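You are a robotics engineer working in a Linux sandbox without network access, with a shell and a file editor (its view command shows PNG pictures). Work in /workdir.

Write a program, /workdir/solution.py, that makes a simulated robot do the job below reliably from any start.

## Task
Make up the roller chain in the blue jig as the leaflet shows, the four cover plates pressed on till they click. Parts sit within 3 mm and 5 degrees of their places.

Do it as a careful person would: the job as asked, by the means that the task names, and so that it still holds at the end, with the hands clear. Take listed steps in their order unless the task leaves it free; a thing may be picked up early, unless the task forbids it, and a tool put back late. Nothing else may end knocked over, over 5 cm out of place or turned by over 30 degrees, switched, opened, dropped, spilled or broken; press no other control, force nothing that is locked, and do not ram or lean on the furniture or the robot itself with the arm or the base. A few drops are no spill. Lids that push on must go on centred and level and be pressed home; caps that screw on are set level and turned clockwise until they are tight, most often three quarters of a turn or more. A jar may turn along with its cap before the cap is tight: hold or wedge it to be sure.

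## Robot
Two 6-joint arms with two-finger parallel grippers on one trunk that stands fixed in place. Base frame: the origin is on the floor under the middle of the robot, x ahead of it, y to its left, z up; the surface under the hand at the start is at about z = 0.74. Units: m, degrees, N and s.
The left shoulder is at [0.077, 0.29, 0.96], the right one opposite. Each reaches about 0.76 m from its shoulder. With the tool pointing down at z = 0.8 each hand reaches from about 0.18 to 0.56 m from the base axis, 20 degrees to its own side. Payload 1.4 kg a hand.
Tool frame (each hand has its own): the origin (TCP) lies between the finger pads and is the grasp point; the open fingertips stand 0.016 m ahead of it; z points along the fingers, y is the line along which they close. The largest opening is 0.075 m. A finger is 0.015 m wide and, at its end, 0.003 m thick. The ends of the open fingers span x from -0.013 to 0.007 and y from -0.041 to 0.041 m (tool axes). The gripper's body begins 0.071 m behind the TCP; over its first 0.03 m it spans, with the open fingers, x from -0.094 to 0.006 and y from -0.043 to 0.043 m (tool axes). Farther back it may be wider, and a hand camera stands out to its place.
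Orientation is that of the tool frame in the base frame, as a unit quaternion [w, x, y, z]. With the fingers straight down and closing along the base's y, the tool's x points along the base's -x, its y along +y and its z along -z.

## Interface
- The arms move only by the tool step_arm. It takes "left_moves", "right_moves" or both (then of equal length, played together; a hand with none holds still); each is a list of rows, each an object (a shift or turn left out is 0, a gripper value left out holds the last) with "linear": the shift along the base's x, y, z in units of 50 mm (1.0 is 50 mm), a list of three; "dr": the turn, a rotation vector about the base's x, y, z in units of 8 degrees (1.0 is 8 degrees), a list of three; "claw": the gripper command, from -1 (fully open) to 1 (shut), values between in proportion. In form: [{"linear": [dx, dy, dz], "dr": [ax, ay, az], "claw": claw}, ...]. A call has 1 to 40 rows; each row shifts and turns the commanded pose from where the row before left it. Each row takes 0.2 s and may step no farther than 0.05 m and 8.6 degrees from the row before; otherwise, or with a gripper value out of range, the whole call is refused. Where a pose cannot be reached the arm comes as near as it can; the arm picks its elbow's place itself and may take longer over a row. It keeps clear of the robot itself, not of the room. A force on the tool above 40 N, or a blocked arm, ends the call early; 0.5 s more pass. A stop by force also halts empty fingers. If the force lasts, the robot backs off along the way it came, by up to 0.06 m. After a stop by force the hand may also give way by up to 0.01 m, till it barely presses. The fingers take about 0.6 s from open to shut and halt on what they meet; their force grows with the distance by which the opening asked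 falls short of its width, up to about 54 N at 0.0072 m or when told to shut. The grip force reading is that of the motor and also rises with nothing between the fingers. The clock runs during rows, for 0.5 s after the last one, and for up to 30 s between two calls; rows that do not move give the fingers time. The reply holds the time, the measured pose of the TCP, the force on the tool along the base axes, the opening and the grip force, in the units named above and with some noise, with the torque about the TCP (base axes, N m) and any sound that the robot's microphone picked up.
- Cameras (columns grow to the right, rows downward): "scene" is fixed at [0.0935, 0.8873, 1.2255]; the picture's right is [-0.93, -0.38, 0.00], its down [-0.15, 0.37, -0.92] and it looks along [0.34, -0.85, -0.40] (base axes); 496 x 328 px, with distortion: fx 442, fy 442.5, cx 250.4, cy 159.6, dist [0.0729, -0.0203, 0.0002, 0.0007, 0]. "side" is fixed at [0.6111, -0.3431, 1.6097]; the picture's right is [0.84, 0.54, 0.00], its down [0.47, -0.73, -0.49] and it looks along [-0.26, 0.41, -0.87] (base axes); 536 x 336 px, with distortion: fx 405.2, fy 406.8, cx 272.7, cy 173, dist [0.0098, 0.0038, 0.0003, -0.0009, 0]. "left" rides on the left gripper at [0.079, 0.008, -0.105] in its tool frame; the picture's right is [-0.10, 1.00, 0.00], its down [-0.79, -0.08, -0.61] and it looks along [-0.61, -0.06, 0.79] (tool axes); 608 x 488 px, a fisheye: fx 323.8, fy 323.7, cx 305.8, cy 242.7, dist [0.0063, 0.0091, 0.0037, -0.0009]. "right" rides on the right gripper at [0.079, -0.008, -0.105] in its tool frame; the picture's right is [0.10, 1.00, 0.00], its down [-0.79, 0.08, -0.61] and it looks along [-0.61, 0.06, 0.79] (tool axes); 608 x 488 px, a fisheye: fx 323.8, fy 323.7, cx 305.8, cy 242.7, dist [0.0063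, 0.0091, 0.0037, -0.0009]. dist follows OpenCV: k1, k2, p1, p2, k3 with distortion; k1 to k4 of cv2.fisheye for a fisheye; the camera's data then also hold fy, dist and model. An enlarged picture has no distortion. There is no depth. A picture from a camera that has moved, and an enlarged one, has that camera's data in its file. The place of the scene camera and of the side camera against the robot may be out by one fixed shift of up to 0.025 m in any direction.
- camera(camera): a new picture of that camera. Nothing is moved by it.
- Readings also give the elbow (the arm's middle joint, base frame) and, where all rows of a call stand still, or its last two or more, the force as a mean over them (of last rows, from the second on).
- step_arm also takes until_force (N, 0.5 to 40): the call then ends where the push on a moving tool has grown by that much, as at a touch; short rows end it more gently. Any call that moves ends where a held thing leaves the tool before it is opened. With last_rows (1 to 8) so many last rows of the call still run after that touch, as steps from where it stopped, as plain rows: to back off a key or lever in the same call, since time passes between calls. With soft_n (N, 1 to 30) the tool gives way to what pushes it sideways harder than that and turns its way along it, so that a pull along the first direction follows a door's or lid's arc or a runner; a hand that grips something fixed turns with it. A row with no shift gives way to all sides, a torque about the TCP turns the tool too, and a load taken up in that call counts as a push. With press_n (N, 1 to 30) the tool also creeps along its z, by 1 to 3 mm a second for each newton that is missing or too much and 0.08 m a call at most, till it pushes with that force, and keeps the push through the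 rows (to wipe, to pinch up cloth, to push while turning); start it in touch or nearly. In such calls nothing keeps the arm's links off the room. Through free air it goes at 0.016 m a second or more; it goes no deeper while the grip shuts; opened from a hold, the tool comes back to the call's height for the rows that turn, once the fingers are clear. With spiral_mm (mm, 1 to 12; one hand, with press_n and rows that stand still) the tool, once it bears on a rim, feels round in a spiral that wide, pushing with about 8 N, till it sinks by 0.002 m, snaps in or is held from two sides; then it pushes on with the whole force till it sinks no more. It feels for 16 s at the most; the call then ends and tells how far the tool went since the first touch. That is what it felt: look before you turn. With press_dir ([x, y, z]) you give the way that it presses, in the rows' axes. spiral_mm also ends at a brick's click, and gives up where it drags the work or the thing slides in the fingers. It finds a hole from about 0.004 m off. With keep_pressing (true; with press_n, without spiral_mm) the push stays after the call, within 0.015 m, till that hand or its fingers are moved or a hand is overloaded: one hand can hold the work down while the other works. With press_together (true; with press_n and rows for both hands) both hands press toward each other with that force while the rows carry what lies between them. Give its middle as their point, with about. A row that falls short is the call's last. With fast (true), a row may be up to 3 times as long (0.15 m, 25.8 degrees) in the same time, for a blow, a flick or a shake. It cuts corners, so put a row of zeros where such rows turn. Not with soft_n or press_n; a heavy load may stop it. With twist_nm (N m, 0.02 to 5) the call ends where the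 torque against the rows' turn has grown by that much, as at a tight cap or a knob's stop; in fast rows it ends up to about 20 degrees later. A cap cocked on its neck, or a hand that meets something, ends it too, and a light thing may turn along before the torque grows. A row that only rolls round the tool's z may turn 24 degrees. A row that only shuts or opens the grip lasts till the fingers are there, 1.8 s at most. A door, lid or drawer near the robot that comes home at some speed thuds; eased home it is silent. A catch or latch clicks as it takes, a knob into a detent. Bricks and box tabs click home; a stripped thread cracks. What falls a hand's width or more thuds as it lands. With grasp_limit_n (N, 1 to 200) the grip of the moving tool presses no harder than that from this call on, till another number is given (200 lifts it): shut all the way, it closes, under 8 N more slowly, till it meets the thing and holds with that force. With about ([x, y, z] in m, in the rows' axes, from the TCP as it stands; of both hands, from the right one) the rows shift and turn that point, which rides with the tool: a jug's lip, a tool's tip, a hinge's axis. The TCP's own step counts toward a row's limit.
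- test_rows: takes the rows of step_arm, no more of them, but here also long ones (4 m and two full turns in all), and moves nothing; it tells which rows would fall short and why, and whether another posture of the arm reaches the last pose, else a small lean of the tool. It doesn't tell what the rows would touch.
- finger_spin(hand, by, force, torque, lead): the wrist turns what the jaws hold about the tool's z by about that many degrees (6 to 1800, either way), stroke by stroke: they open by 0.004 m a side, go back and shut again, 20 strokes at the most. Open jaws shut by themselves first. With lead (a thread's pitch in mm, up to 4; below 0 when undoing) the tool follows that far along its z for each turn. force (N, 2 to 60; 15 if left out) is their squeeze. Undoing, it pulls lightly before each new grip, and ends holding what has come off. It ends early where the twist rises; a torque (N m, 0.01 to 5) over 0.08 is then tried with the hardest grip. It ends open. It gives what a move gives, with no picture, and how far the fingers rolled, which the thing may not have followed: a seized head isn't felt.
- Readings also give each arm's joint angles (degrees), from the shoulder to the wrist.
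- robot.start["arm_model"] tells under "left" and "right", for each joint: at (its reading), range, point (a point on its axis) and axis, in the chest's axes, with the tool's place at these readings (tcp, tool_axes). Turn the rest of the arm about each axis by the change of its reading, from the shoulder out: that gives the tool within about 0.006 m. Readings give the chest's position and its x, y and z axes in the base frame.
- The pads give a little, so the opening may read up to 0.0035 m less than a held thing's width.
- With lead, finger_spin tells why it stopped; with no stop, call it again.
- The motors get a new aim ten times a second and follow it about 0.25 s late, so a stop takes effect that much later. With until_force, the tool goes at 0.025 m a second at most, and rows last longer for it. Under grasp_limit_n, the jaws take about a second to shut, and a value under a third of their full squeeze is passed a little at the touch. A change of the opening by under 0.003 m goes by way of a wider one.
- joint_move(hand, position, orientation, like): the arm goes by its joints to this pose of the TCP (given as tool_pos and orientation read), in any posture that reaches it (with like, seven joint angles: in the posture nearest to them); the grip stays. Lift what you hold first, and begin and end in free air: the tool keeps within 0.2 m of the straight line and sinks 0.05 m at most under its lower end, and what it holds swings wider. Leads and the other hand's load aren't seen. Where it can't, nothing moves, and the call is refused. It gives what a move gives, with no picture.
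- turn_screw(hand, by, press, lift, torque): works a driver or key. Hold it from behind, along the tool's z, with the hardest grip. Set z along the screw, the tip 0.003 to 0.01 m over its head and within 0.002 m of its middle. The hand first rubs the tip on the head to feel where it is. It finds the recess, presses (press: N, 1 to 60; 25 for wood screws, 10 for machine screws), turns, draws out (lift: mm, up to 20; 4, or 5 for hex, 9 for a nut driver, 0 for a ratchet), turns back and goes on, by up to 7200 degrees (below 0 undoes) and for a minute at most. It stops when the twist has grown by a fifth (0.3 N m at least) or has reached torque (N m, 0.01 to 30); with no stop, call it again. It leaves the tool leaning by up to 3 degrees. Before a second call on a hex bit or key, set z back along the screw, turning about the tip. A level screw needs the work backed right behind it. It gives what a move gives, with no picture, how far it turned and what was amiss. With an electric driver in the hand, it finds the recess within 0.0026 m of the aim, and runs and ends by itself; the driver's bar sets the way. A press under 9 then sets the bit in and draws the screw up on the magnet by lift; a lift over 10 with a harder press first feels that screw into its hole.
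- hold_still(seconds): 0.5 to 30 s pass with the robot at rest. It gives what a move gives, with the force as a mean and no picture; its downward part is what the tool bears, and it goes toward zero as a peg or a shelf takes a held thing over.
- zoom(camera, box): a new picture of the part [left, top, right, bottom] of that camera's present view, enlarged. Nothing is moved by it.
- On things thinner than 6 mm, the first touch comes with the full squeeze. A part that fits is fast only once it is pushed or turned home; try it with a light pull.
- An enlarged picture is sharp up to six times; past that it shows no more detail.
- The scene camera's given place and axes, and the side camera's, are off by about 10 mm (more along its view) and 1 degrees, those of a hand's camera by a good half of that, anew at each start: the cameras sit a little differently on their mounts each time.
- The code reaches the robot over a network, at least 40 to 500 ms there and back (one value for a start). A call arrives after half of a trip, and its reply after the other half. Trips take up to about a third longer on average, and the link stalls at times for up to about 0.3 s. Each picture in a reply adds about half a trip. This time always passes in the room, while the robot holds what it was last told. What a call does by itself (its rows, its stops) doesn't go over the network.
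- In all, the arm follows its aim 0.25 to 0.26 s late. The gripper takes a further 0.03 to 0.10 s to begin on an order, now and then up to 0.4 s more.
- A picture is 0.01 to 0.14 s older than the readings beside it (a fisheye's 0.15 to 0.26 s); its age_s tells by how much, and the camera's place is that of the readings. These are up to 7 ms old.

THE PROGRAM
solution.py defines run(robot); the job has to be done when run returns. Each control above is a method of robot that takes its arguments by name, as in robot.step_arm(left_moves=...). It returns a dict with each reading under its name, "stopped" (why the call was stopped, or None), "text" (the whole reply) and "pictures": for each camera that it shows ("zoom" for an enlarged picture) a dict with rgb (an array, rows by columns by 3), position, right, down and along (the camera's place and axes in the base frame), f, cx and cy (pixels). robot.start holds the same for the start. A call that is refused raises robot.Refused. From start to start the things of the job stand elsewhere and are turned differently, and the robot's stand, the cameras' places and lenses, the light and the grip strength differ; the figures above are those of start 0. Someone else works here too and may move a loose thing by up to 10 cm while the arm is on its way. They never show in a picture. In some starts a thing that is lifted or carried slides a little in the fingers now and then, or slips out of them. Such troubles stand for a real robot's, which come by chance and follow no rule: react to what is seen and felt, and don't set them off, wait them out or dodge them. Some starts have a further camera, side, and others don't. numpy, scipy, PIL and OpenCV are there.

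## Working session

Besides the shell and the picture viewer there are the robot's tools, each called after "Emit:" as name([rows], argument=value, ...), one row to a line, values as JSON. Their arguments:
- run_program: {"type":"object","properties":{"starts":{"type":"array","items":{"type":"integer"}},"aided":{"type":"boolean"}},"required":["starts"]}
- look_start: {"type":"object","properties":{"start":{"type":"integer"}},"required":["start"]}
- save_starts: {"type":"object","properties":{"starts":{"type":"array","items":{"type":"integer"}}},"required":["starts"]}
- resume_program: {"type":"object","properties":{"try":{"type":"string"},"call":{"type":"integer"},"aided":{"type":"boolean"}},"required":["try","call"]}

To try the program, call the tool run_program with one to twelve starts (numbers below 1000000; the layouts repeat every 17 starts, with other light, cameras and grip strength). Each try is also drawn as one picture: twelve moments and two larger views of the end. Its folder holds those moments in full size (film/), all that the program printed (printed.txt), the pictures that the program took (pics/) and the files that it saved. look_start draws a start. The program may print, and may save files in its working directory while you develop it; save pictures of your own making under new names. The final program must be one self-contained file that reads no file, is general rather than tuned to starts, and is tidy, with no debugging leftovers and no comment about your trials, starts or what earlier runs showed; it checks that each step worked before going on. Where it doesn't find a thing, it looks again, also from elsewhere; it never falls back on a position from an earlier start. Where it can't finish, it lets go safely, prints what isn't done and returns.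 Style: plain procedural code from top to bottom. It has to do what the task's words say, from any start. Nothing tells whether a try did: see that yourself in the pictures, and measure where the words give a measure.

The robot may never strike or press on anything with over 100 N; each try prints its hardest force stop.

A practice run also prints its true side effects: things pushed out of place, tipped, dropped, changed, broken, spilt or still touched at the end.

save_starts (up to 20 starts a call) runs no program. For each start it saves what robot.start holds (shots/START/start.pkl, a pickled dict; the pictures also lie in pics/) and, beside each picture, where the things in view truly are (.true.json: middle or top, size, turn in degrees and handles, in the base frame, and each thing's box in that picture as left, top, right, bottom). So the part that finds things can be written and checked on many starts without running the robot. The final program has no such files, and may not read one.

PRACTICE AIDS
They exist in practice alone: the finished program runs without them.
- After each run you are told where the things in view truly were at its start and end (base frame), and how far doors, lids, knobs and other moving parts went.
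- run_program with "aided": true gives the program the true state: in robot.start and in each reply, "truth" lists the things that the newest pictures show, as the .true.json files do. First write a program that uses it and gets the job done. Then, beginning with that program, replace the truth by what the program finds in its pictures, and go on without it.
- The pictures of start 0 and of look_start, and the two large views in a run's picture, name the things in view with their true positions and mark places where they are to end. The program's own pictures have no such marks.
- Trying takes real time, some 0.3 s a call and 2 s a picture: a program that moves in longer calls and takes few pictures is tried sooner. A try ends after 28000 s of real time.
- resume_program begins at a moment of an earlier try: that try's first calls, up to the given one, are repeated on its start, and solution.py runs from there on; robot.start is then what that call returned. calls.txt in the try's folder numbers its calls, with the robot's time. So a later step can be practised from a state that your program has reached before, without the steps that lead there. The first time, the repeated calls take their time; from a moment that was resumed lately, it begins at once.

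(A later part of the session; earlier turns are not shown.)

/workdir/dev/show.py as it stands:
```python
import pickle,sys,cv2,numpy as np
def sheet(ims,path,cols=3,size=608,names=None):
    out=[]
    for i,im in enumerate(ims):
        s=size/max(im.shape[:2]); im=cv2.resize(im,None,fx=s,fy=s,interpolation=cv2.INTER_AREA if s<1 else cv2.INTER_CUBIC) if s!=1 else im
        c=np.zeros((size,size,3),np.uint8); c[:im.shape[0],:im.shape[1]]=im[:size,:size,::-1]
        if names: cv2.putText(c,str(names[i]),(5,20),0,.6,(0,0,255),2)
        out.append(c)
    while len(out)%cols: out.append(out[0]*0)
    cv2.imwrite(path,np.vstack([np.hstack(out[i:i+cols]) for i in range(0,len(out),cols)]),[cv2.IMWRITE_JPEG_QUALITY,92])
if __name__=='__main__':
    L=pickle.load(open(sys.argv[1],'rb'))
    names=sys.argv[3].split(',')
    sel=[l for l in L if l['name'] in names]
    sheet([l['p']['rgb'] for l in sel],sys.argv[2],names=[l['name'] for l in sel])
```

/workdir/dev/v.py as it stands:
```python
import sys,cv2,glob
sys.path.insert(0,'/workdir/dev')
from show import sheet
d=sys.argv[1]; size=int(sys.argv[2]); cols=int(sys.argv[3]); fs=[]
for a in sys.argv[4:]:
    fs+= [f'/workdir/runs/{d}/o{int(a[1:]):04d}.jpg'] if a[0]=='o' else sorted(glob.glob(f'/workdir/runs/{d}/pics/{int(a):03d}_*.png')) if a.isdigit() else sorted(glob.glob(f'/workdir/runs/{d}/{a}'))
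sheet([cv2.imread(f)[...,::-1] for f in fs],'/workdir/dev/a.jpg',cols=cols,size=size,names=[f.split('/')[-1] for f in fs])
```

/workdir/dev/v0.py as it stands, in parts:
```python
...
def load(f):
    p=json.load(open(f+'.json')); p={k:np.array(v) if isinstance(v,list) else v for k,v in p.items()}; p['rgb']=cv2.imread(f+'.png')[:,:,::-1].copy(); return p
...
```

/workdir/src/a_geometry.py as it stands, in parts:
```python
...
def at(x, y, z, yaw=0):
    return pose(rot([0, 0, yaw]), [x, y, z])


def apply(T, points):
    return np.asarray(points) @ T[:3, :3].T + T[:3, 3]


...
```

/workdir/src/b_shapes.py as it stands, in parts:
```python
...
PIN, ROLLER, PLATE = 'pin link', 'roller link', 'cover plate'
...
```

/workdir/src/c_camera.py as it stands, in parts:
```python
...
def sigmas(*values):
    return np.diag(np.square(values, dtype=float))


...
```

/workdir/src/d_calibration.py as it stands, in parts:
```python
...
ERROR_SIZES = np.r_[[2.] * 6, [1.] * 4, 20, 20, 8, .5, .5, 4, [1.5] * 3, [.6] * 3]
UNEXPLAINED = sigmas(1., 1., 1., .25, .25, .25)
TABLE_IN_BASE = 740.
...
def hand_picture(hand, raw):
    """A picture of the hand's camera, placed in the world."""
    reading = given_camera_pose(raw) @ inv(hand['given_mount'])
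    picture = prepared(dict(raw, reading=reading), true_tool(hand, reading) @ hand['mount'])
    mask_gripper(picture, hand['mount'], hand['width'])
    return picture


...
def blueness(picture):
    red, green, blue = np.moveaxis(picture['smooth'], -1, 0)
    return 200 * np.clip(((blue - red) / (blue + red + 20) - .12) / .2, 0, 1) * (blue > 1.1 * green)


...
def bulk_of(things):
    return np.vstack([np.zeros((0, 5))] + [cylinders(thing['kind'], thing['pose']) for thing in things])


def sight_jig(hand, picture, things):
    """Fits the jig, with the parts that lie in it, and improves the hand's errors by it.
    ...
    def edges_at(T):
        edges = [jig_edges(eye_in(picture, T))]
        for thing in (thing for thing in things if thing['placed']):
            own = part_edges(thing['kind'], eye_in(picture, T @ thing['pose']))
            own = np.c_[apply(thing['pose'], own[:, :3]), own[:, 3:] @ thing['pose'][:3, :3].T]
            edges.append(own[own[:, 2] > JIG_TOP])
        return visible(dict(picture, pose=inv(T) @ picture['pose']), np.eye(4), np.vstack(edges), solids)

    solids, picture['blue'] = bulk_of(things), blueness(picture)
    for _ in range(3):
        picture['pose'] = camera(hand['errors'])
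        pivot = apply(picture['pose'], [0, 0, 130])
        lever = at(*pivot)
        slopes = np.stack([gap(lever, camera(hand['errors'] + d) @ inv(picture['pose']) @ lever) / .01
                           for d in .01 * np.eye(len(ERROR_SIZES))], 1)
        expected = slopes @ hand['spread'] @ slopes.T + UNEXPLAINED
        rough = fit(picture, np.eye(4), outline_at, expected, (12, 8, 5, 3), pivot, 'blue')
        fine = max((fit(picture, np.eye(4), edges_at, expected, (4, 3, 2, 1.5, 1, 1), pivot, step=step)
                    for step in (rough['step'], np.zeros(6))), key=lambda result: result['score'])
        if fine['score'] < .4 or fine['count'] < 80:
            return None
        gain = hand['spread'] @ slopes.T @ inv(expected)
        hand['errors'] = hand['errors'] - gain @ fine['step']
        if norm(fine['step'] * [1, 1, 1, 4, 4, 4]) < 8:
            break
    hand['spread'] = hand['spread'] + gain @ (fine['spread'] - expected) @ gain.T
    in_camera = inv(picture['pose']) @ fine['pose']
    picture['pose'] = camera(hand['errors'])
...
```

View /workdir/dev/a.jpg

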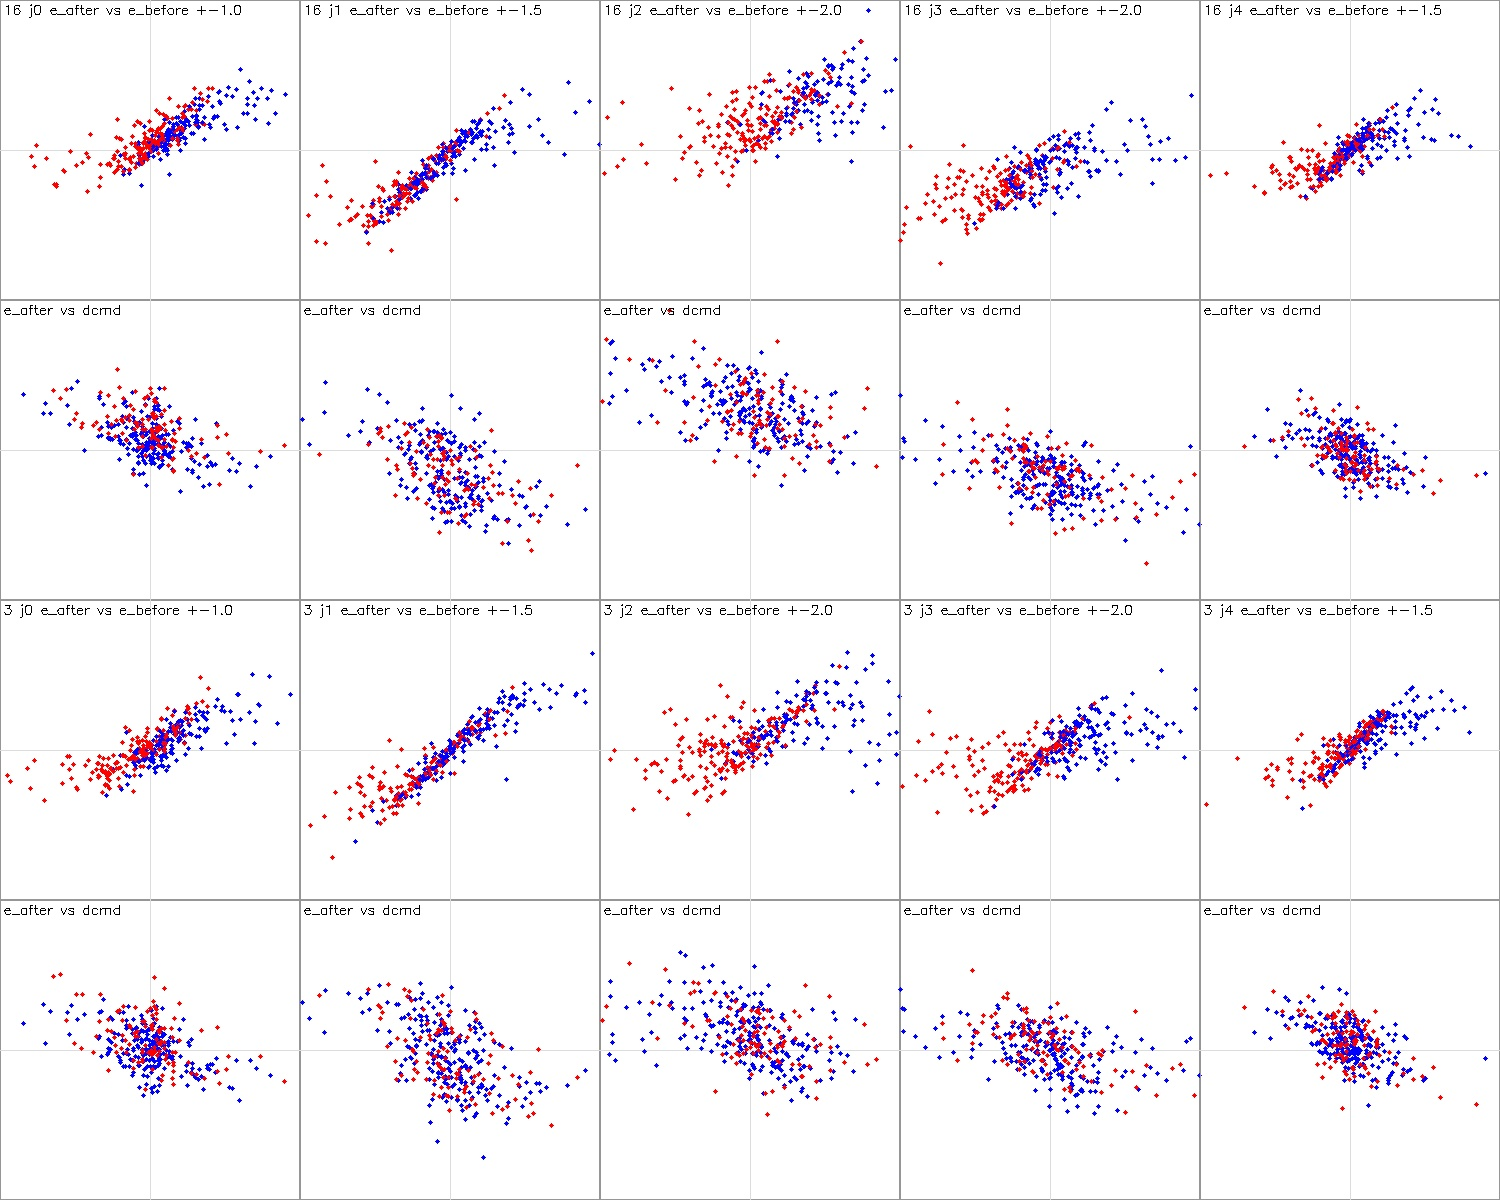

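```bash
cd /workdir; awk '$1<=60' runs/018_start1/log.txt | grep -v "steer True" | sed -e 's/   */ /g' | cut -c1-170; python3 dev/v.py 018_start1 400 3 o3 o5 o19 $(grep sight_held runs/018_start1/log.txt | head -3 | awk '{print "o"$1}')
```

```text
 0 0.0 survey 
 3 3.0 <sight_jig (-0.1 -0.1 0.1|-0.0 -0.0 -0.0) 0.76 0.97 0.77 0.77
 3 3.0 <update_map p(-31,303,1) p(-163,91,0) p(-147,244,1) r(-95,-44,0) r(-120,-191,0) r(69,-1,0) r(52,153,0)
 5 7.4 <sight_jig (0.3 0.0 0.0|-0.0 -0.0 0.0) 0.81 0.96 0.81 0.81
 5 7.4 <update_map p(-31,303,1) p(-163,91,0) p(-147,244,1) p(78,370,-2) r(-95,-44,0) r(-120,-191,0) r(69,-1,0) r(52,153,0)
 7 10.6 <sight_jig (0.0 0.2 -0.1|0.0 0.0 0.0) 0.93 0.81 0.81
 7 10.6 <update_map p(-31,303,1) p(-163,91,0) p(-145,245,0) p(78,370,-2) r(-95,-44,0) r(-120,-191,0) r(69,-1,0) r(52,153,0)
 10 17.1 <sight_jig (-0.0 0.0 0.1|0.0 -0.0 0.0) 0.72 0.97 0.72 0.72
 10 17.1 <update_map c(-138,-269,15) c(-78,-266,15) p(-31,303,1) p(-163,91,0) p(-145,245,0) p(78,370,-2) r(-95,-40,0) r(-123,-188,1) r(69,-1,0) r(52,153,0)
 12 21.5 <sight_jig (0.3 -0.0 -0.0|-0.0 -0.0 -0.0) 0.73 0.93 0.73 0.73
 12 21.5 <update_map c(-138,-269,15) c(-77,-267,15) c(-18,-265,15) c(39,-262,15) p(-31,303,1) p(-163,91,0) p(-145,245,0) p(78,370,-2) r(-95,-40,0) r(-121,-188,0) r(69,-1,
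 14 24.9 <sight_jig (0.6 -0.3 -0.3|-0.0 0.0 -0.1) 0.88 0.71 0.71
 14 24.9 <update_map c(-136,-270,15) c(-77,-267,15) c(-18,-265,15) c(39,-262,15) p(-31,303,1) p(-163,91,0) p(-145,245,0) p(78,370,-2) r(-95,-40,0) r(-121,-188,0) r(69,-1,
 15 28.9 take left pin link (-31.4 303.1 1.9|0.0 0.1 5.3) tilt 10 width 42
 17 31.7 <sight_jig (-1.4 -0.9 0.3|-0.0 0.0 -0.1) 0.88 0.82 0.82
 17 31.7 <update_map c(-136,-270,15) c(-77,-267,15) c(-18,-265,15) c(39,-262,15) p(-31,302,1) p(-163,91,0) p(-145,245,0) p(78,370,-2) r(-95,-40,0) r(-121,-188,0) r(67,0,0
 19 34.1 <refit True (-30.9 303.2 1.7|0.2 0.4 5.3) 0.81 0.81
 22 36.6 <refit True (-31.3 304.1 1.7|0.3 0.6 5.5) 0.79 0.80
 23 38.5 <take True width 41.0
 23 38.5 put_in 96
 25 41.9 <sight_held in jig (-1.9 94.3 27.4|0.2 -0.5 -0.4) hold (4.5 0.4 38.3|-9.7) 0.87 0.58
 27 43.4 <sight_held in jig (0.9 97.3 15.1|-0.0 -0.5 0.1) hold (4.5 0.5 38.3|-9.7) 0.84 0.59
 33 50.0 <steer False miss [-0.3 -0.2 -2.0 -0.1 0.1 0.0]
 34 51.8 <move touch miss [-0.3 0.7 -9.7 -0.1 0.2 0.0] F [1.8, -0.6, 7.0]
 40 58.0 <steer False miss [-0.5 0.8 -2.0 0.1 0.2 0.0]
 41 59.8 <move touch miss [-0.8 -0.6 -9.4 0.1 0.2 -0.1] F [-4.8, -0.1, 6.3]
 42 59.8 <sight_held in jig (2.1 95.7 14.2|-0.2 -0.4 0.3) hold (4.4 0.5 38.4|-9.6) 0.83 0.63
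 48 66.4 <steer False miss [-1.8 -0.0 -2.3 0.1 0.5 -0.1]
 49 68.2 <move touch miss [-1.4 0.4 -9.7 0.2 0.6 -0.1] F [1.7, 0.0, 10.0]
 55 74.4 <steer False miss [-1.2 0.7 -1.7 -0.0 0.4 0.1]
 56 76.4 <move touch miss [-0.9 -0.1 -9.3 0.2 0.5 0.0] F [-1.1, -0.6, 11.1]
 57 76.4 <sight_held in jig (1.1 95.9 14.3|-0.1 -0.6 -0.2) hold (4.5 0.5 38.2|-9.5) 0.83 0.60
```

View /workdir/dev/a.jpg

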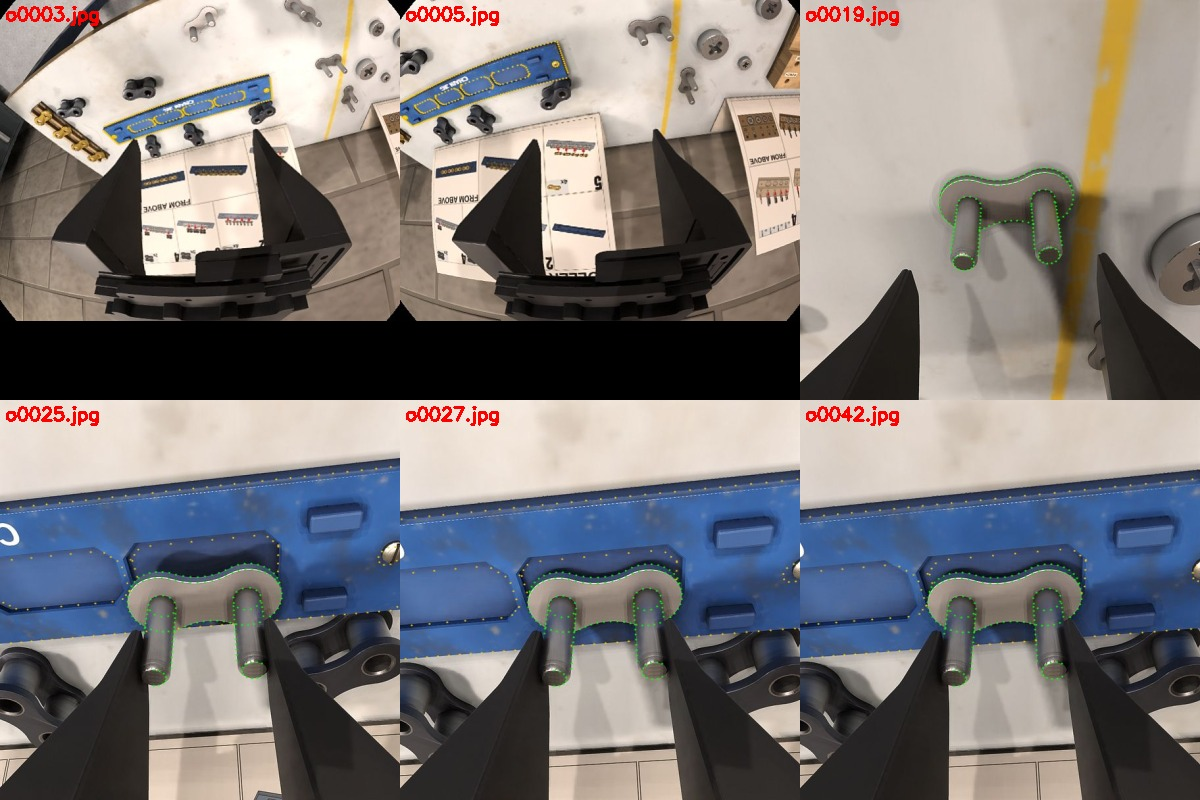

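```bash
cd /workdir; ls runs/018_start1/pics | head -30 | tr '\n' ' '; cat runs/018_start1/pics/$(ls runs/018_start1/pics | grep zoom.json | head -1); python3 - <<'E'
import cv2,numpy as np
a=cv2.imread('/workdir/runs/018_start1/o0025.jpg'); print(a.shape)
n=[l.split()[0] for l in open('/workdir/runs/018_start9/log.txt') if 'sight_held' in l][1]
b=cv2.imread('/workdir/runs/018_start9/o%04d.jpg'%int(n))
cv2.imwrite('/workdir/dev/a.jpg',np.vstack([cv2.resize(x[60:x.shape[0]*7//10],None,fx=1100/x.shape[1],fy=1100/x.shape[1],interpolation=cv2.INTER_CUBIC) for x in (a,b)]))
E
grep -h sight_held runs/018_start9/log.txt | head -4 | cut -c1-150
```

```text
000_left.json 000_left.png 000_right.json 000_right.png 000_scene.json 000_scene.png 000_side.json 000_side.png 003_left.json 003_left.png 006_left.json 006_left.png 008_left.json 008_left.png 012_right.json 012_right.png 015_right.json 015_right.png 017_right.json 017_right.png 021_left.json 021_left.png 024_zoom.json 024_zoom.png 027_zoom.json 027_zoom.png 031_zoom.json 031_zoom.png 033_zoom.json 033_zoom.png {"position": [0.4046, 0.3554, 0.8916], "right": [-0.0653, 0.9978, -0.004], "down": [0.6402, 0.045, 0.7669], "along": [0.7654, 0.0475, -0.6418], "f": 590.4, "cx": 329.0, "cy": 470.0, "age_s": 0.219}(608, 608, 3)
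  24   45.3    <sight_held in jig (-3.7 30.5 30.0|-0.1 0.2 -179.4) hold (4.5 0.3 38.6|-9.9) 0.81 0.55
  28   49.5    <sight_held in jig (-1.8 28.8 16.4|0.0 0.2 179.7) hold (4.5 0.3 38.7|-9.8) 0.81 0.53
  43   68.3    <sight_held in jig (-0.3 30.5 15.5|-0.2 -0.4 180.0) hold (4.4 0.3 38.7|-9.7) 0.82 0.51
  58   87.2    <sight_held in jig (1.0 32.3 15.6|-0.2 -0.5 -179.8) hold (4.4 0.3 38.7|-9.6) 0.82 0.51
```

View /workdir/dev/a.jpg

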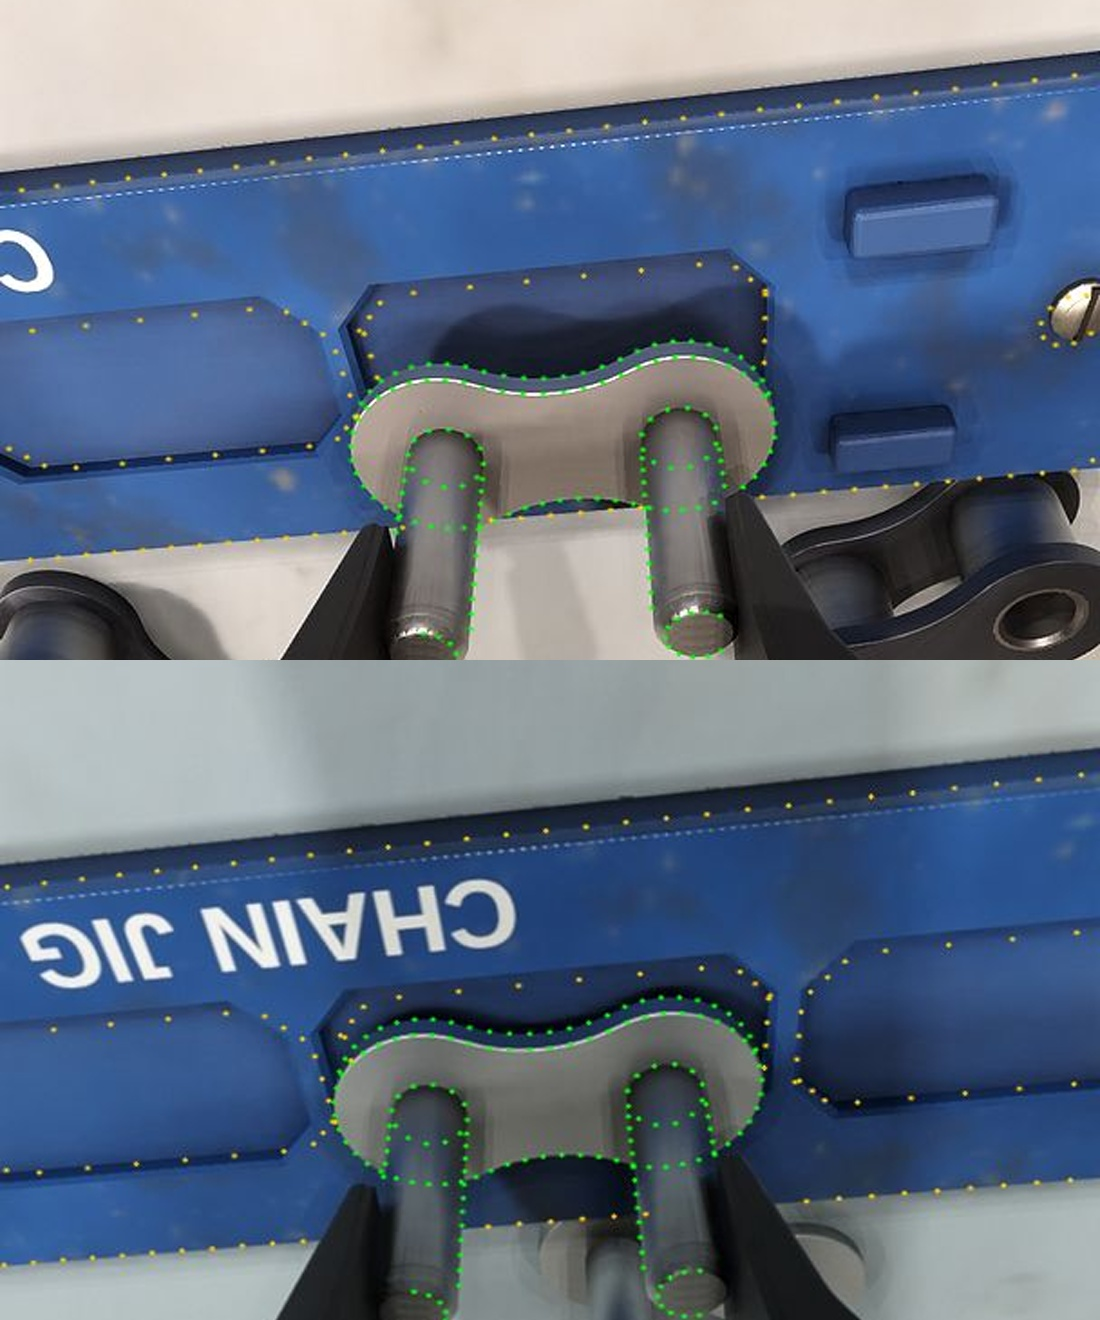

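```bash
cd /workdir; cat >> dev/common.py <<'E'
import re,os
def run_pics(run):
    """call number -> picture file stem"""
    d='/workdir/runs/'+run
    calls=[int(l.split()[0]) for l in open(d+'/calls.txt') if l.split()[-1] in('zoom','camera')]
    fs=[f[:-5] for f in sorted(glob.glob(d+'/pics/*.json'),key=lambda f:int(os.path.basename(f).split('_')[0])) if '/000_' not in f and 'true' not in f]
    return dict(zip(calls,fs))
def load_pic(stem):
    p=json.load(open(stem+'.json')); p={k:np.array(v) if isinstance(v,list) else v for k,v in p.items()}
    p['rgb']=np.ascontiguousarray(cv2.imread(stem+'.png')[...,::-1]); return p
def state(run,n):
    f=max(f for f in glob.glob('/workdir/runs/%s/state*.pkl'%run) if int(f[-8:-4])<=n); s=pickle.load(open(f,'rb'))
    for h,l in zip(s['hands'],s['lens']): h['lens']=l
    return s
def log(run): return [(int(l[:4]),l[12:].strip()) for l in open('/workdir/runs/%s/log.txt'%run)]
E
cat > dev/an11.py <<'E'
exec(open('/workdir/dev/common.py').read())
cases=[]
for d in sorted(glob.glob('/workdir/runs/018_*')):
    run=os.path.basename(d); P=run_pics(run); seen=0
    for n,t in log(run):
        if m:=re.match(r'take (\w+) (\w+ \w+) \((\S+) (\S+)',t): name,kind,xy=m[1],m[2],np.array([float(m[3]),float(m[4])]); seen=0; n0=n
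        if t.startswith('<take True'): w=float(t.split()[-1])
        if t.startswith('put_down'): seen=9
        if (m:=re.match(r'<sight_held in jig \((\S+) (\S+) (\S+)\|\S+ \S+ (\S+)\).* (\S+)$',t)) and seen<2:
            seen+=1; s=state(run,n0); h=[h for h in s['hands'] if h['name']==name][0]; h['width']=w
            things=[x for x in s['things'] if norm(x['pose'][:2,3]-xy)>15]+[dict(kind=kind,placed=False,pose=at(*map(float,m.groups()[:4])))]
            cases.append(dict(run=run,n=n,hand=h,things=things,stem=P[n],score=float(m[5]),kind=kind))
pickle.dump(cases,open('/workdir/dev/jigcases.pkl','wb')); print(len(cases))
for k in (PIN,ROLLER,PLATE): print(k,np.sort([c['score'] for c in cases if c['kind']==k]))
E
OMP_NUM_THREADS=1 python3 dev/an11.py
```

```text
290
pin link [ 0.28  0.29  0.30  0.34  0.36  0.37  0.38  0.46  0.47  0.47  0.48  0.49  0.50  0.52  0.53  0.55  0.55  0.56  0.58  0.58  0.59  0.60  0.62  0.62  0.64  0.68  0.68  0.68  0.68  0.69  0.70  0.70  0.70
  0.71  0.71  0.71  0.72  0.73  0.73  0.73  0.73  0.74  0.74  0.74  0.74  0.74  0.74  0.74  0.74  0.74  0.74  0.75  0.75  0.75  0.75  0.75  0.75  0.75  0.75  0.75  0.75  0.75  0.75  0.75  0.76  0.76
  0.76  0.76  0.76  0.77  0.77  0.77  0.77  0.77  0.77  0.77  0.77  0.77  0.77  0.77  0.78  0.78  0.78  0.78  0.78  0.78  0.78  0.78  0.79  0.79  0.79  0.80  0.80  0.80  0.80  0.81  0.81  0.81  0.81
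  0.81  0.82  0.82  0.82  0.82  0.83  0.83  0.83  0.83  0.83  0.84  0.88  0.88]
roller link [ 0.57  0.59  0.59  0.61  0.61  0.63  0.64  0.64  0.65  0.65  0.65  0.65  0.65  0.65  0.66  0.66  0.66  0.67  0.67  0.67  0.68  0.68  0.68  0.68  0.68  0.68  0.69  0.69  0.69  0.70  0.70  0.70  0.70
  0.70  0.71  0.71  0.71  0.71  0.71  0.71  0.71  0.71  0.71  0.71  0.72  0.72  0.72  0.72  0.72  0.72  0.72  0.72  0.72  0.72  0.73  0.73  0.73  0.73  0.73  0.73  0.73  0.73  0.73  0.73  0.73  0.73
  0.74  0.74  0.74  0.74  0.74  0.74  0.74  0.74  0.75  0.75  0.75  0.76  0.76  0.76  0.76  0.76  0.77  0.77  0.77  0.77  0.77  0.77  0.77  0.77  0.77  0.77  0.77  0.78  0.78  0.78  0.79  0.79  0.79
  0.79  0.79  0.80  0.80  0.80  0.80  0.81]
cover plate [ 0.53  0.55  0.55  0.56  0.56  0.57  0.57  0.59  0.61  0.62  0.63  0.63  0.63  0.63  0.64  0.64  0.64  0.64  0.64  0.65  0.65  0.65  0.65  0.66  0.66  0.66  0.67  0.67  0.67  0.67  0.67  0.67  0.67
  0.67  0.67  0.68  0.68  0.68  0.68  0.69  0.69  0.69  0.69  0.69  0.69  0.69  0.69  0.69  0.69  0.69  0.69  0.70  0.70  0.70  0.70  0.70  0.71  0.71  0.71  0.71  0.71  0.71  0.71  0.71  0.71  0.72
  0.72  0.72  0.72  0.73  0.73  0.74]
```

```bash
cd /workdir; cat > dev/an12.py <<'E'
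exec(open('/workdir/dev/common.py').read())
import copy
cases=pickle.load(open('/workdir/dev/jigcases.pkl','rb'))
_fit=fit; rec=[]
def fit(*a,**k):
    r=_fit(*a,**k); rec.append((a,k,r)); return r
out=[]
for c in [c for c in cases if c['kind']==PIN][::2]+[c for c in cases if c['kind']!=PIN][::8]:
    h=copy.deepcopy(c['hand']); p=hand_picture(h,load_pic(c['stem'])); P0=p['pose'].copy(); rec.clear()
    J=sight_jig(h,p,c['things']); now=max(r['score'] for a,k,r in rec[-2:]); a,k,r0=rec[1]
    p['pose']=P0; expected,pivot=a[3],a[5]
    T=[_fit(p,np.eye(4),a[2],4*expected,(4,3,2,1.5,1,1),pivot,step=np.r_[P0[:3,:3]@[0,dy,dz],0,0,0]) for dy in (-3,0,3) for dz in (-10,-5,0,5,10)]
    b=max(T,key=lambda r:r['score']); st=b['step']
    out.append(dict(c,best=inv(P0)@b['pose'],bscore=b['score']))
    if c['kind']==PIN and (c['score']<.68 or b['score']>now+.03) or c['kind']!=PIN and b['score']>now+.03: print(c['run'][4:],c['n'],c['kind'][0],'%.2f now %.2f best %.2f'%(c['score'],now,b['score']),'step',st[:3]@P0[:3,:3],'sig',np.sqrt(np.diag(P0[:3,:3].T@expected[:3,:3]@P0[:3,:3])),'rough',rec[0][2]['step'][:3]@P0[:3,:3],sum(t['score']>b['score']-.02 for t in T))
pickle.dump(out,open('/workdir/dev/jigbest.pkl','wb'))
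E
time OMP_NUM_THREADS=1 python3 dev/an12.py
```

```text
start1 25 p 0.58 now 0.60 best 0.84 step [-1.04 -1.04 -4.95] sig [ 1.98  4.80  2.41] rough [ 1.09 -1.61  2.22] 5
start1 139 p 0.47 now 0.57 best 0.82 step [ 0.31  2.47 -7.55] sig [ 1.07  1.07  1.07] rough [ 0.78  1.99  0.34] 6
start1 258 p 0.34 now 0.59 best 0.83 step [-1.02  2.23 -7.95] sig [ 1.04  1.04  1.04] rough [ 1.17  1.67  0.03] 6
start1 376 p 0.38 now 0.58 best 0.80 step [-1.45  3.02 -8.11] sig [ 1.06  1.08  1.09] rough [ 0.15  1.65  1.24] 6
start1 501 p 0.68 now 0.63 best 0.68 step [-1.04  1.94 -8.09] sig [ 2.49  5.68  3.03] rough [-4.67  0.97  5.69] 5
start1 536 p 0.47 now 0.54 best 0.82 step [ 0.15  2.88 -8.40] sig [ 1.03  1.04  1.04] rough [ 0.21  1.94  1.36] 5
start1 661 p 0.28 now 0.58 best 0.81 step [-2.17  3.17 -9.54] sig [ 1.02  1.02  1.02] rough [ 0.18  1.77  0.85] 5
start1 783 p 0.88 now 0.35 best 0.73 step [ -1.92   4.60 -11.10] sig [ 1.05  1.05  1.06] rough [ 0.28  2.32  1.32] 1
start1 893 p 0.58 now 0.57 best 0.81 step [-1.42  1.85 -8.48] sig [ 1.01  1.02  1.03] rough [ 0.32  1.35  0.08] 5
start14 46 p 0.50 now 0.85 best 0.85 step [ 0.42 -1.83 -3.59] sig [ 2.22  5.38  2.84] rough [ 0.12 -2.51 -2.43] 5
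start3 27 p 0.64 now 0.83 best 0.83 step [-2.20  0.67 -5.77] sig [ 1.96  4.68  2.46] rough [-0.53 -0.48 -3.36] 5
start4 26 p 0.48 now 0.77 best 0.79 step [ 0.93 -2.09 -3.90] sig [ 2.20  5.28  2.70] rough [-0.57 -3.51 -1.92] 4
start9 24 p 0.55 now 0.80 best 0.81 step [-0.46 -2.11 -4.60] sig [ 2.15  5.40  2.75] rough [ 0.36 -2.92  0.61] 4
start9 147 p 0.37 now 0.60 best 0.80 step [-2.45  2.81 -8.01] sig [ 1.08  1.09  1.11] rough [ 0.76  1.68  0.65] 5
start9 272 p 0.52 now 0.56 best 0.77 step [-1.95  4.81 -8.62] sig [ 1.10  1.11  1.14] rough [ 0.03  1.92 -1.81] 1
start9 322 p 0.62 now 0.61 best 0.79 step [-1.41  2.94 -6.36] sig [ 1.06  1.08  1.10] rough [ 0.01  0.90 -1.60] 7
start9 539 r 0.61 now 0.61 best 0.64 step [-0.54  1.48 -2.06] sig [ 1.02  1.03  1.05] rough [-1.09  0.93  0.97] 12
real	0m55.422s
user	0m55.231s
sys	0m0.108s
```

```bash
cd /workdir; cat > dev/ed.py <<'E'
def sub(f,a,b):
    f='/workdir/'+f; s=open(f).read(); assert s.count(a)==1,(f,s.count(a),a); open(f,'w').write(s.replace(a,b))
def between(f,a,b,new):
    f='/workdir/'+f; s=open(f).read(); i=s.index(a); j=s.index(b,i+1) if b else len(s); open(f,'w').write(s[:i]+new+s[j:])
E
python3 - <<'E'
exec(open('/workdir/dev/ed.py').read())
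f='src/d_calibration.py'
sub(f,"UNEXPLAINED = sigmas(1., 1., 1., .25, .25, .25)","UNEXPLAINED = sigmas(1.5, 1.5, 1.5, .3, .3, .3)\nDRIFT = sigmas(*np.r_[[.03] * 10, .6, .6, .6, [0] * 9])")
sub(f,"""    solids, picture['blue'] = bulk_of(things), blueness(picture)
""","""    solids, picture['blue'] = bulk_of(things), blueness(picture)
    hand['spread'] = hand['spread'] + DRIFT
""")
sub(f,"""        fine = max((fit(picture, np.eye(4), edges_at, expected, (4, 3, 2, 1.5, 1, 1), pivot, step=step)
                    for step in (rough['step'], np.zeros(6))), key=lambda result: result['score'])
""","""        starts = [rough['step']] + [np.r_[depth * picture['pose'][:3, 2], 0, 0, 0] for depth in (0, -4, -8, 4)]
        fine = max((fit(picture, np.eye(4), edges_at, expected, (3, 2, 1.5, 1, 1, 1), pivot, step=step) for step in starts),
                   key=lambda result: result['score'])
""")
E
cat > dev/an13.py <<'E'
exec(open('/workdir/dev/common.py').read())
import copy
_fit=fit; rec=[]
def fit(*a,**k):
    r=_fit(*a,**k); rec.append(r); return r
D=[]
for c in pickle.load(open('/workdir/dev/jigbest.pkl','rb')):
    h=copy.deepcopy(c['hand']); p=hand_picture(h,load_pic(c['stem'])); rec.clear()
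    J=sight_jig(h,p,c['things']); now=max(r['score'] for r in rec[-5:])
    if J is None: print(c['run'],c['n'],'None'); continue
    pt=apply(c['things'][-1]['pose'],[0,0,0]); d=apply(inv(p['pose'])@J,pt)-apply(c['best'],pt); D.append(d)
    if norm(d)>1: print(c['run'][4:],c['n'],'%.2f %.2f'%(now,c['bscore']),d)
print(np.mean(D,0),np.std(D,0))
E
time OMP_NUM_THREADS=1 python3 dev/an13.py
```

```text
start1 661 0.58 0.81 [ 1.54 -1.22 10.04]
018_start1 783 None
start9 147 0.61 0.80 [ 0.72 -0.50  2.61]
start9 272 0.59 0.77 [ 0.69 -0.91  3.64]
[ 0.03 -0.05  0.23] [ 0.21  0.18  1.23]
real	0m19.755s
user	0m19.612s
sys	0m0.103s
```

```bash
cd /workdir; sed -i 's/for depth in (0, -4, -8, 4)\]/for depth in range(-12, 9, 4)]/' src/d_calibration.py; for k in 3 7 9 12 14; do echo == $k; grep -v -e sight_jig -e update_map -e steer runs/018_start$k/log.txt | grep -B4 -A8 "left the tool" | grep -e "take " -e "!!" -e free_hand -e "refit" | sed -e 's/   */ /g' -e 's/stopped in//' -e 's/the held thing.*measured one//' | cut -c1-130; done; python3 dev/v.py 018_start9 450 3 $(grep -A4 "free_hand" runs/018_start9/log.txt | grep sight_jig | tail -2 | awk '{print "o"$1}') film/*11*; ls runs/018_start9/film
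```

```text
== 3
 161 237.7 <refit True (-177.2 -50.1 0.1|0.3 0.4 123.8) 0.80 0.80
 165 242.0 <refit True (-178.1 -50.6 0.2|0.3 0.5 123.4) 0.77 0.77
 166 244.3 <take True width 56.5
 167 246.6 !! {}  row 8 (left hand):  [] F [2.2, -1.4, 0.3] w 0.0
 167 246.6 free_hand tool (-126.4 -53.1 102.0|96.3 114.2 -40.1) width 0.0
 170 253.7 take right roller link (-94.1 -200.2 -0.6|0.2 0.2 -79.2) tilt 30 width 58
 174 262.1 <refit True (-94.9 -200.6 1.7|-0.9 0.4 -79.4) 0.81 0.81
 176 264.1 <refit True (-94.3 -201.1 1.5|-0.8 0.4 -79.3) 0.73 0.73
 178 265.7 <refit True (-94.1 -202.4 1.4|-0.8 0.3 -79.7) 0.72 0.72
 182 269.8 <refit True (-93.8 -202.9 1.6|-0.7 0.4 -79.5) 0.71 0.71
== 7
 166 285.0 <refit True (-147.7 178.1 0.2|-0.9 0.1 -71.7) 0.79 0.79
 172 292.9 <refit True (-147.5 178.2 0.5|-0.9 0.3 -71.7) 0.78 0.78
 173 295.7 <take True width 56.8
 174 298.2 !! {}  row 8 (right hand):  [] F [-7.8, -6.9, -0.8] w 0.0001
 174 298.2 free_hand tool (-120.3 137.1 95.9|-161.1 8.6 87.0) width 0.1
 176 300.0 take right roller link (-166.4 166.7 0.3|-0.1 0.1 -55.7) tilt 20 width 58
 180 307.8 <refit True (-166.1 165.4 0.5|-0.8 -0.1 -56.7) 0.77 0.77
 182 310.4 <refit True (-165.9 165.3 0.6|-0.8 -0.0 -56.8) 0.76 0.76
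 183 313.0 <take True width 56.4
 281 473.9 <refit True (93.1 330.7 -0.8|0.4 0.8 140.3) 0.86 0.86
 283 476.3 <refit True (92.9 330.7 -0.5|0.5 0.6 140.6) 0.82 0.82
 284 479.1 <take True width 56.8
 285 482.7 !! {}  row 14 (left hand):  [] F [3.2, -2.4, 0.0] w 0.0
 285 482.7 free_hand tool (-3.3 133.8 100.7|4.8 155.0 -1.8) width 0.0
 291 494.1 take left roller link (64.3 254.9 -2.5|0.1 0.0 -37.6) tilt 25 width 58
 295 503.0 <refit False (64.3 254.9 -2.5|0.1 0.0 -37.6) 0.28 0.30 0.30 0.34
 295 503.0 <take False width 75.0
 295 503.0 free_hand tool (60.9 256.2 56.5|95.5 122.5 -37.9) width 75.0
== 9
 555 753.5 <refit True (170.2 -278.3 -3.5|-0.0 1.0 166.8) 0.81 0.80
 557 755.3 <refit True (170.3 -279.2 -3.1|0.1 1.0 166.7) 0.78 0.78
 558 757.5 <take True width 24.8
 559 760.3 !! {}  row 10 (right hand):  ['stops so far: 2'] F [-1.6, 2.0, 0.2] w 0.0
 562 768.6 free_hand tool (-160.6 -107.4 49.6|-15.8 134.2 6.8) width 0.0
 564 769.8 take right roller link (156.9 -275.5 -1.9|-0.3 0.3 -15.4) tilt 35 width 26
 570 785.9 <refit True (154.9 -274.8 -2.0|-0.0 0.7 -14.2) 0.79 0.79
 574 790.1 <refit True (154.5 -275.6 -2.0|-0.1 0.7 -14.4) 0.77 0.77
 581 797.8 <refit True (154.5 -274.6 -1.7|-0.1 0.7 -14.2) 0.77 0.77
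 582 800.2 <take True width 24.7
 601 834.5 <refit True (-152.3 -94.4 0.4|-0.4 0.2 -64.9) 0.73 0.74
 603 836.2 <refit True (-152.4 -94.5 0.3|-0.4 0.4 -64.8) 0.73 0.73
 604 838.5 <take True width 56.9
 605 842.6 !! {}  row 17 (right hand):  ['stops so far: 2'] F [2.3, 2.1, -0.2] w 0.0001
 605 842.6 free_hand tool (-64.1 -115.9 96.7|-121.4 119.3 45.5) width 0.1
== 12
 84 115.8 <refit True (200.6 228.4 -2.5|0.4 0.2 61.1) 0.70 0.70
 87 118.2 <refit True (200.8 228.3 -2.5|0.4 0.2 61.1) 0.74 0.74
 88 120.2 <take True width 9.1
 89 122.5 !! {}  row 9 (left hand):  [] F [-3.1, 1.1, 0.2] w 0.0001
 92 128.6 free_hand tool (-92.8 92.8 48.9|116.1 55.2 -64.6) width 0.1
 94 130.4 take left pin link (142.0 244.9 -0.7|0.1 0.1 79.0) tilt 35 width 10
 99 140.6 <refit True (139.2 246.2 -1.6|0.3 0.5 78.3) 0.73 0.73
 101 142.2 <refit True (139.5 246.1 -2.4|0.3 0.5 78.3) 0.74 0.74
 102 144.0 <take True width 8.9
== 14
 254 317.0 <refit True (-105.3 -276.9 15.9|-0.1 -0.1 -1.0) 0.81 0.81
 257 319.4 <refit True (-105.6 -276.7 16.2|-0.1 0.1 -1.0) 0.82 0.82
 258 321.3 <take True width 55.9
 259 324.4 !! {}  row 13 (right hand):  [] F [3.6, 0.3, 0.2] w 0.0
 259 324.4 free_hand tool (-1.6 -96.5 96.5|-1.1 169.5 0.4) width 0.0
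 261 326.0 take right cover plate (-47.6 -279.5 15.0|-0.1 0.0 -6.5) tilt 10 width 58
 266 333.9 <refit True (-47.3 -279.8 15.3|-0.2 0.1 -6.2) 0.78 0.78
 268 335.4 <refit True (-47.9 -279.4 15.3|-0.3 0.5 -6.4) 0.83 0.83
 270 336.6 <refit True (-47.8 -280.5 15.6|-0.3 0.6 -6.6) 0.82 0.82
 271 338.4 <take True width 56.1
00_0s.png
01_45s.png
02_91s.png
03_128s.png
04_180s.png
05_248s.png
06_380s.png
07_522s.png
08_643s.png
09_755s.png
10_931s.png
11_1075s.png
```

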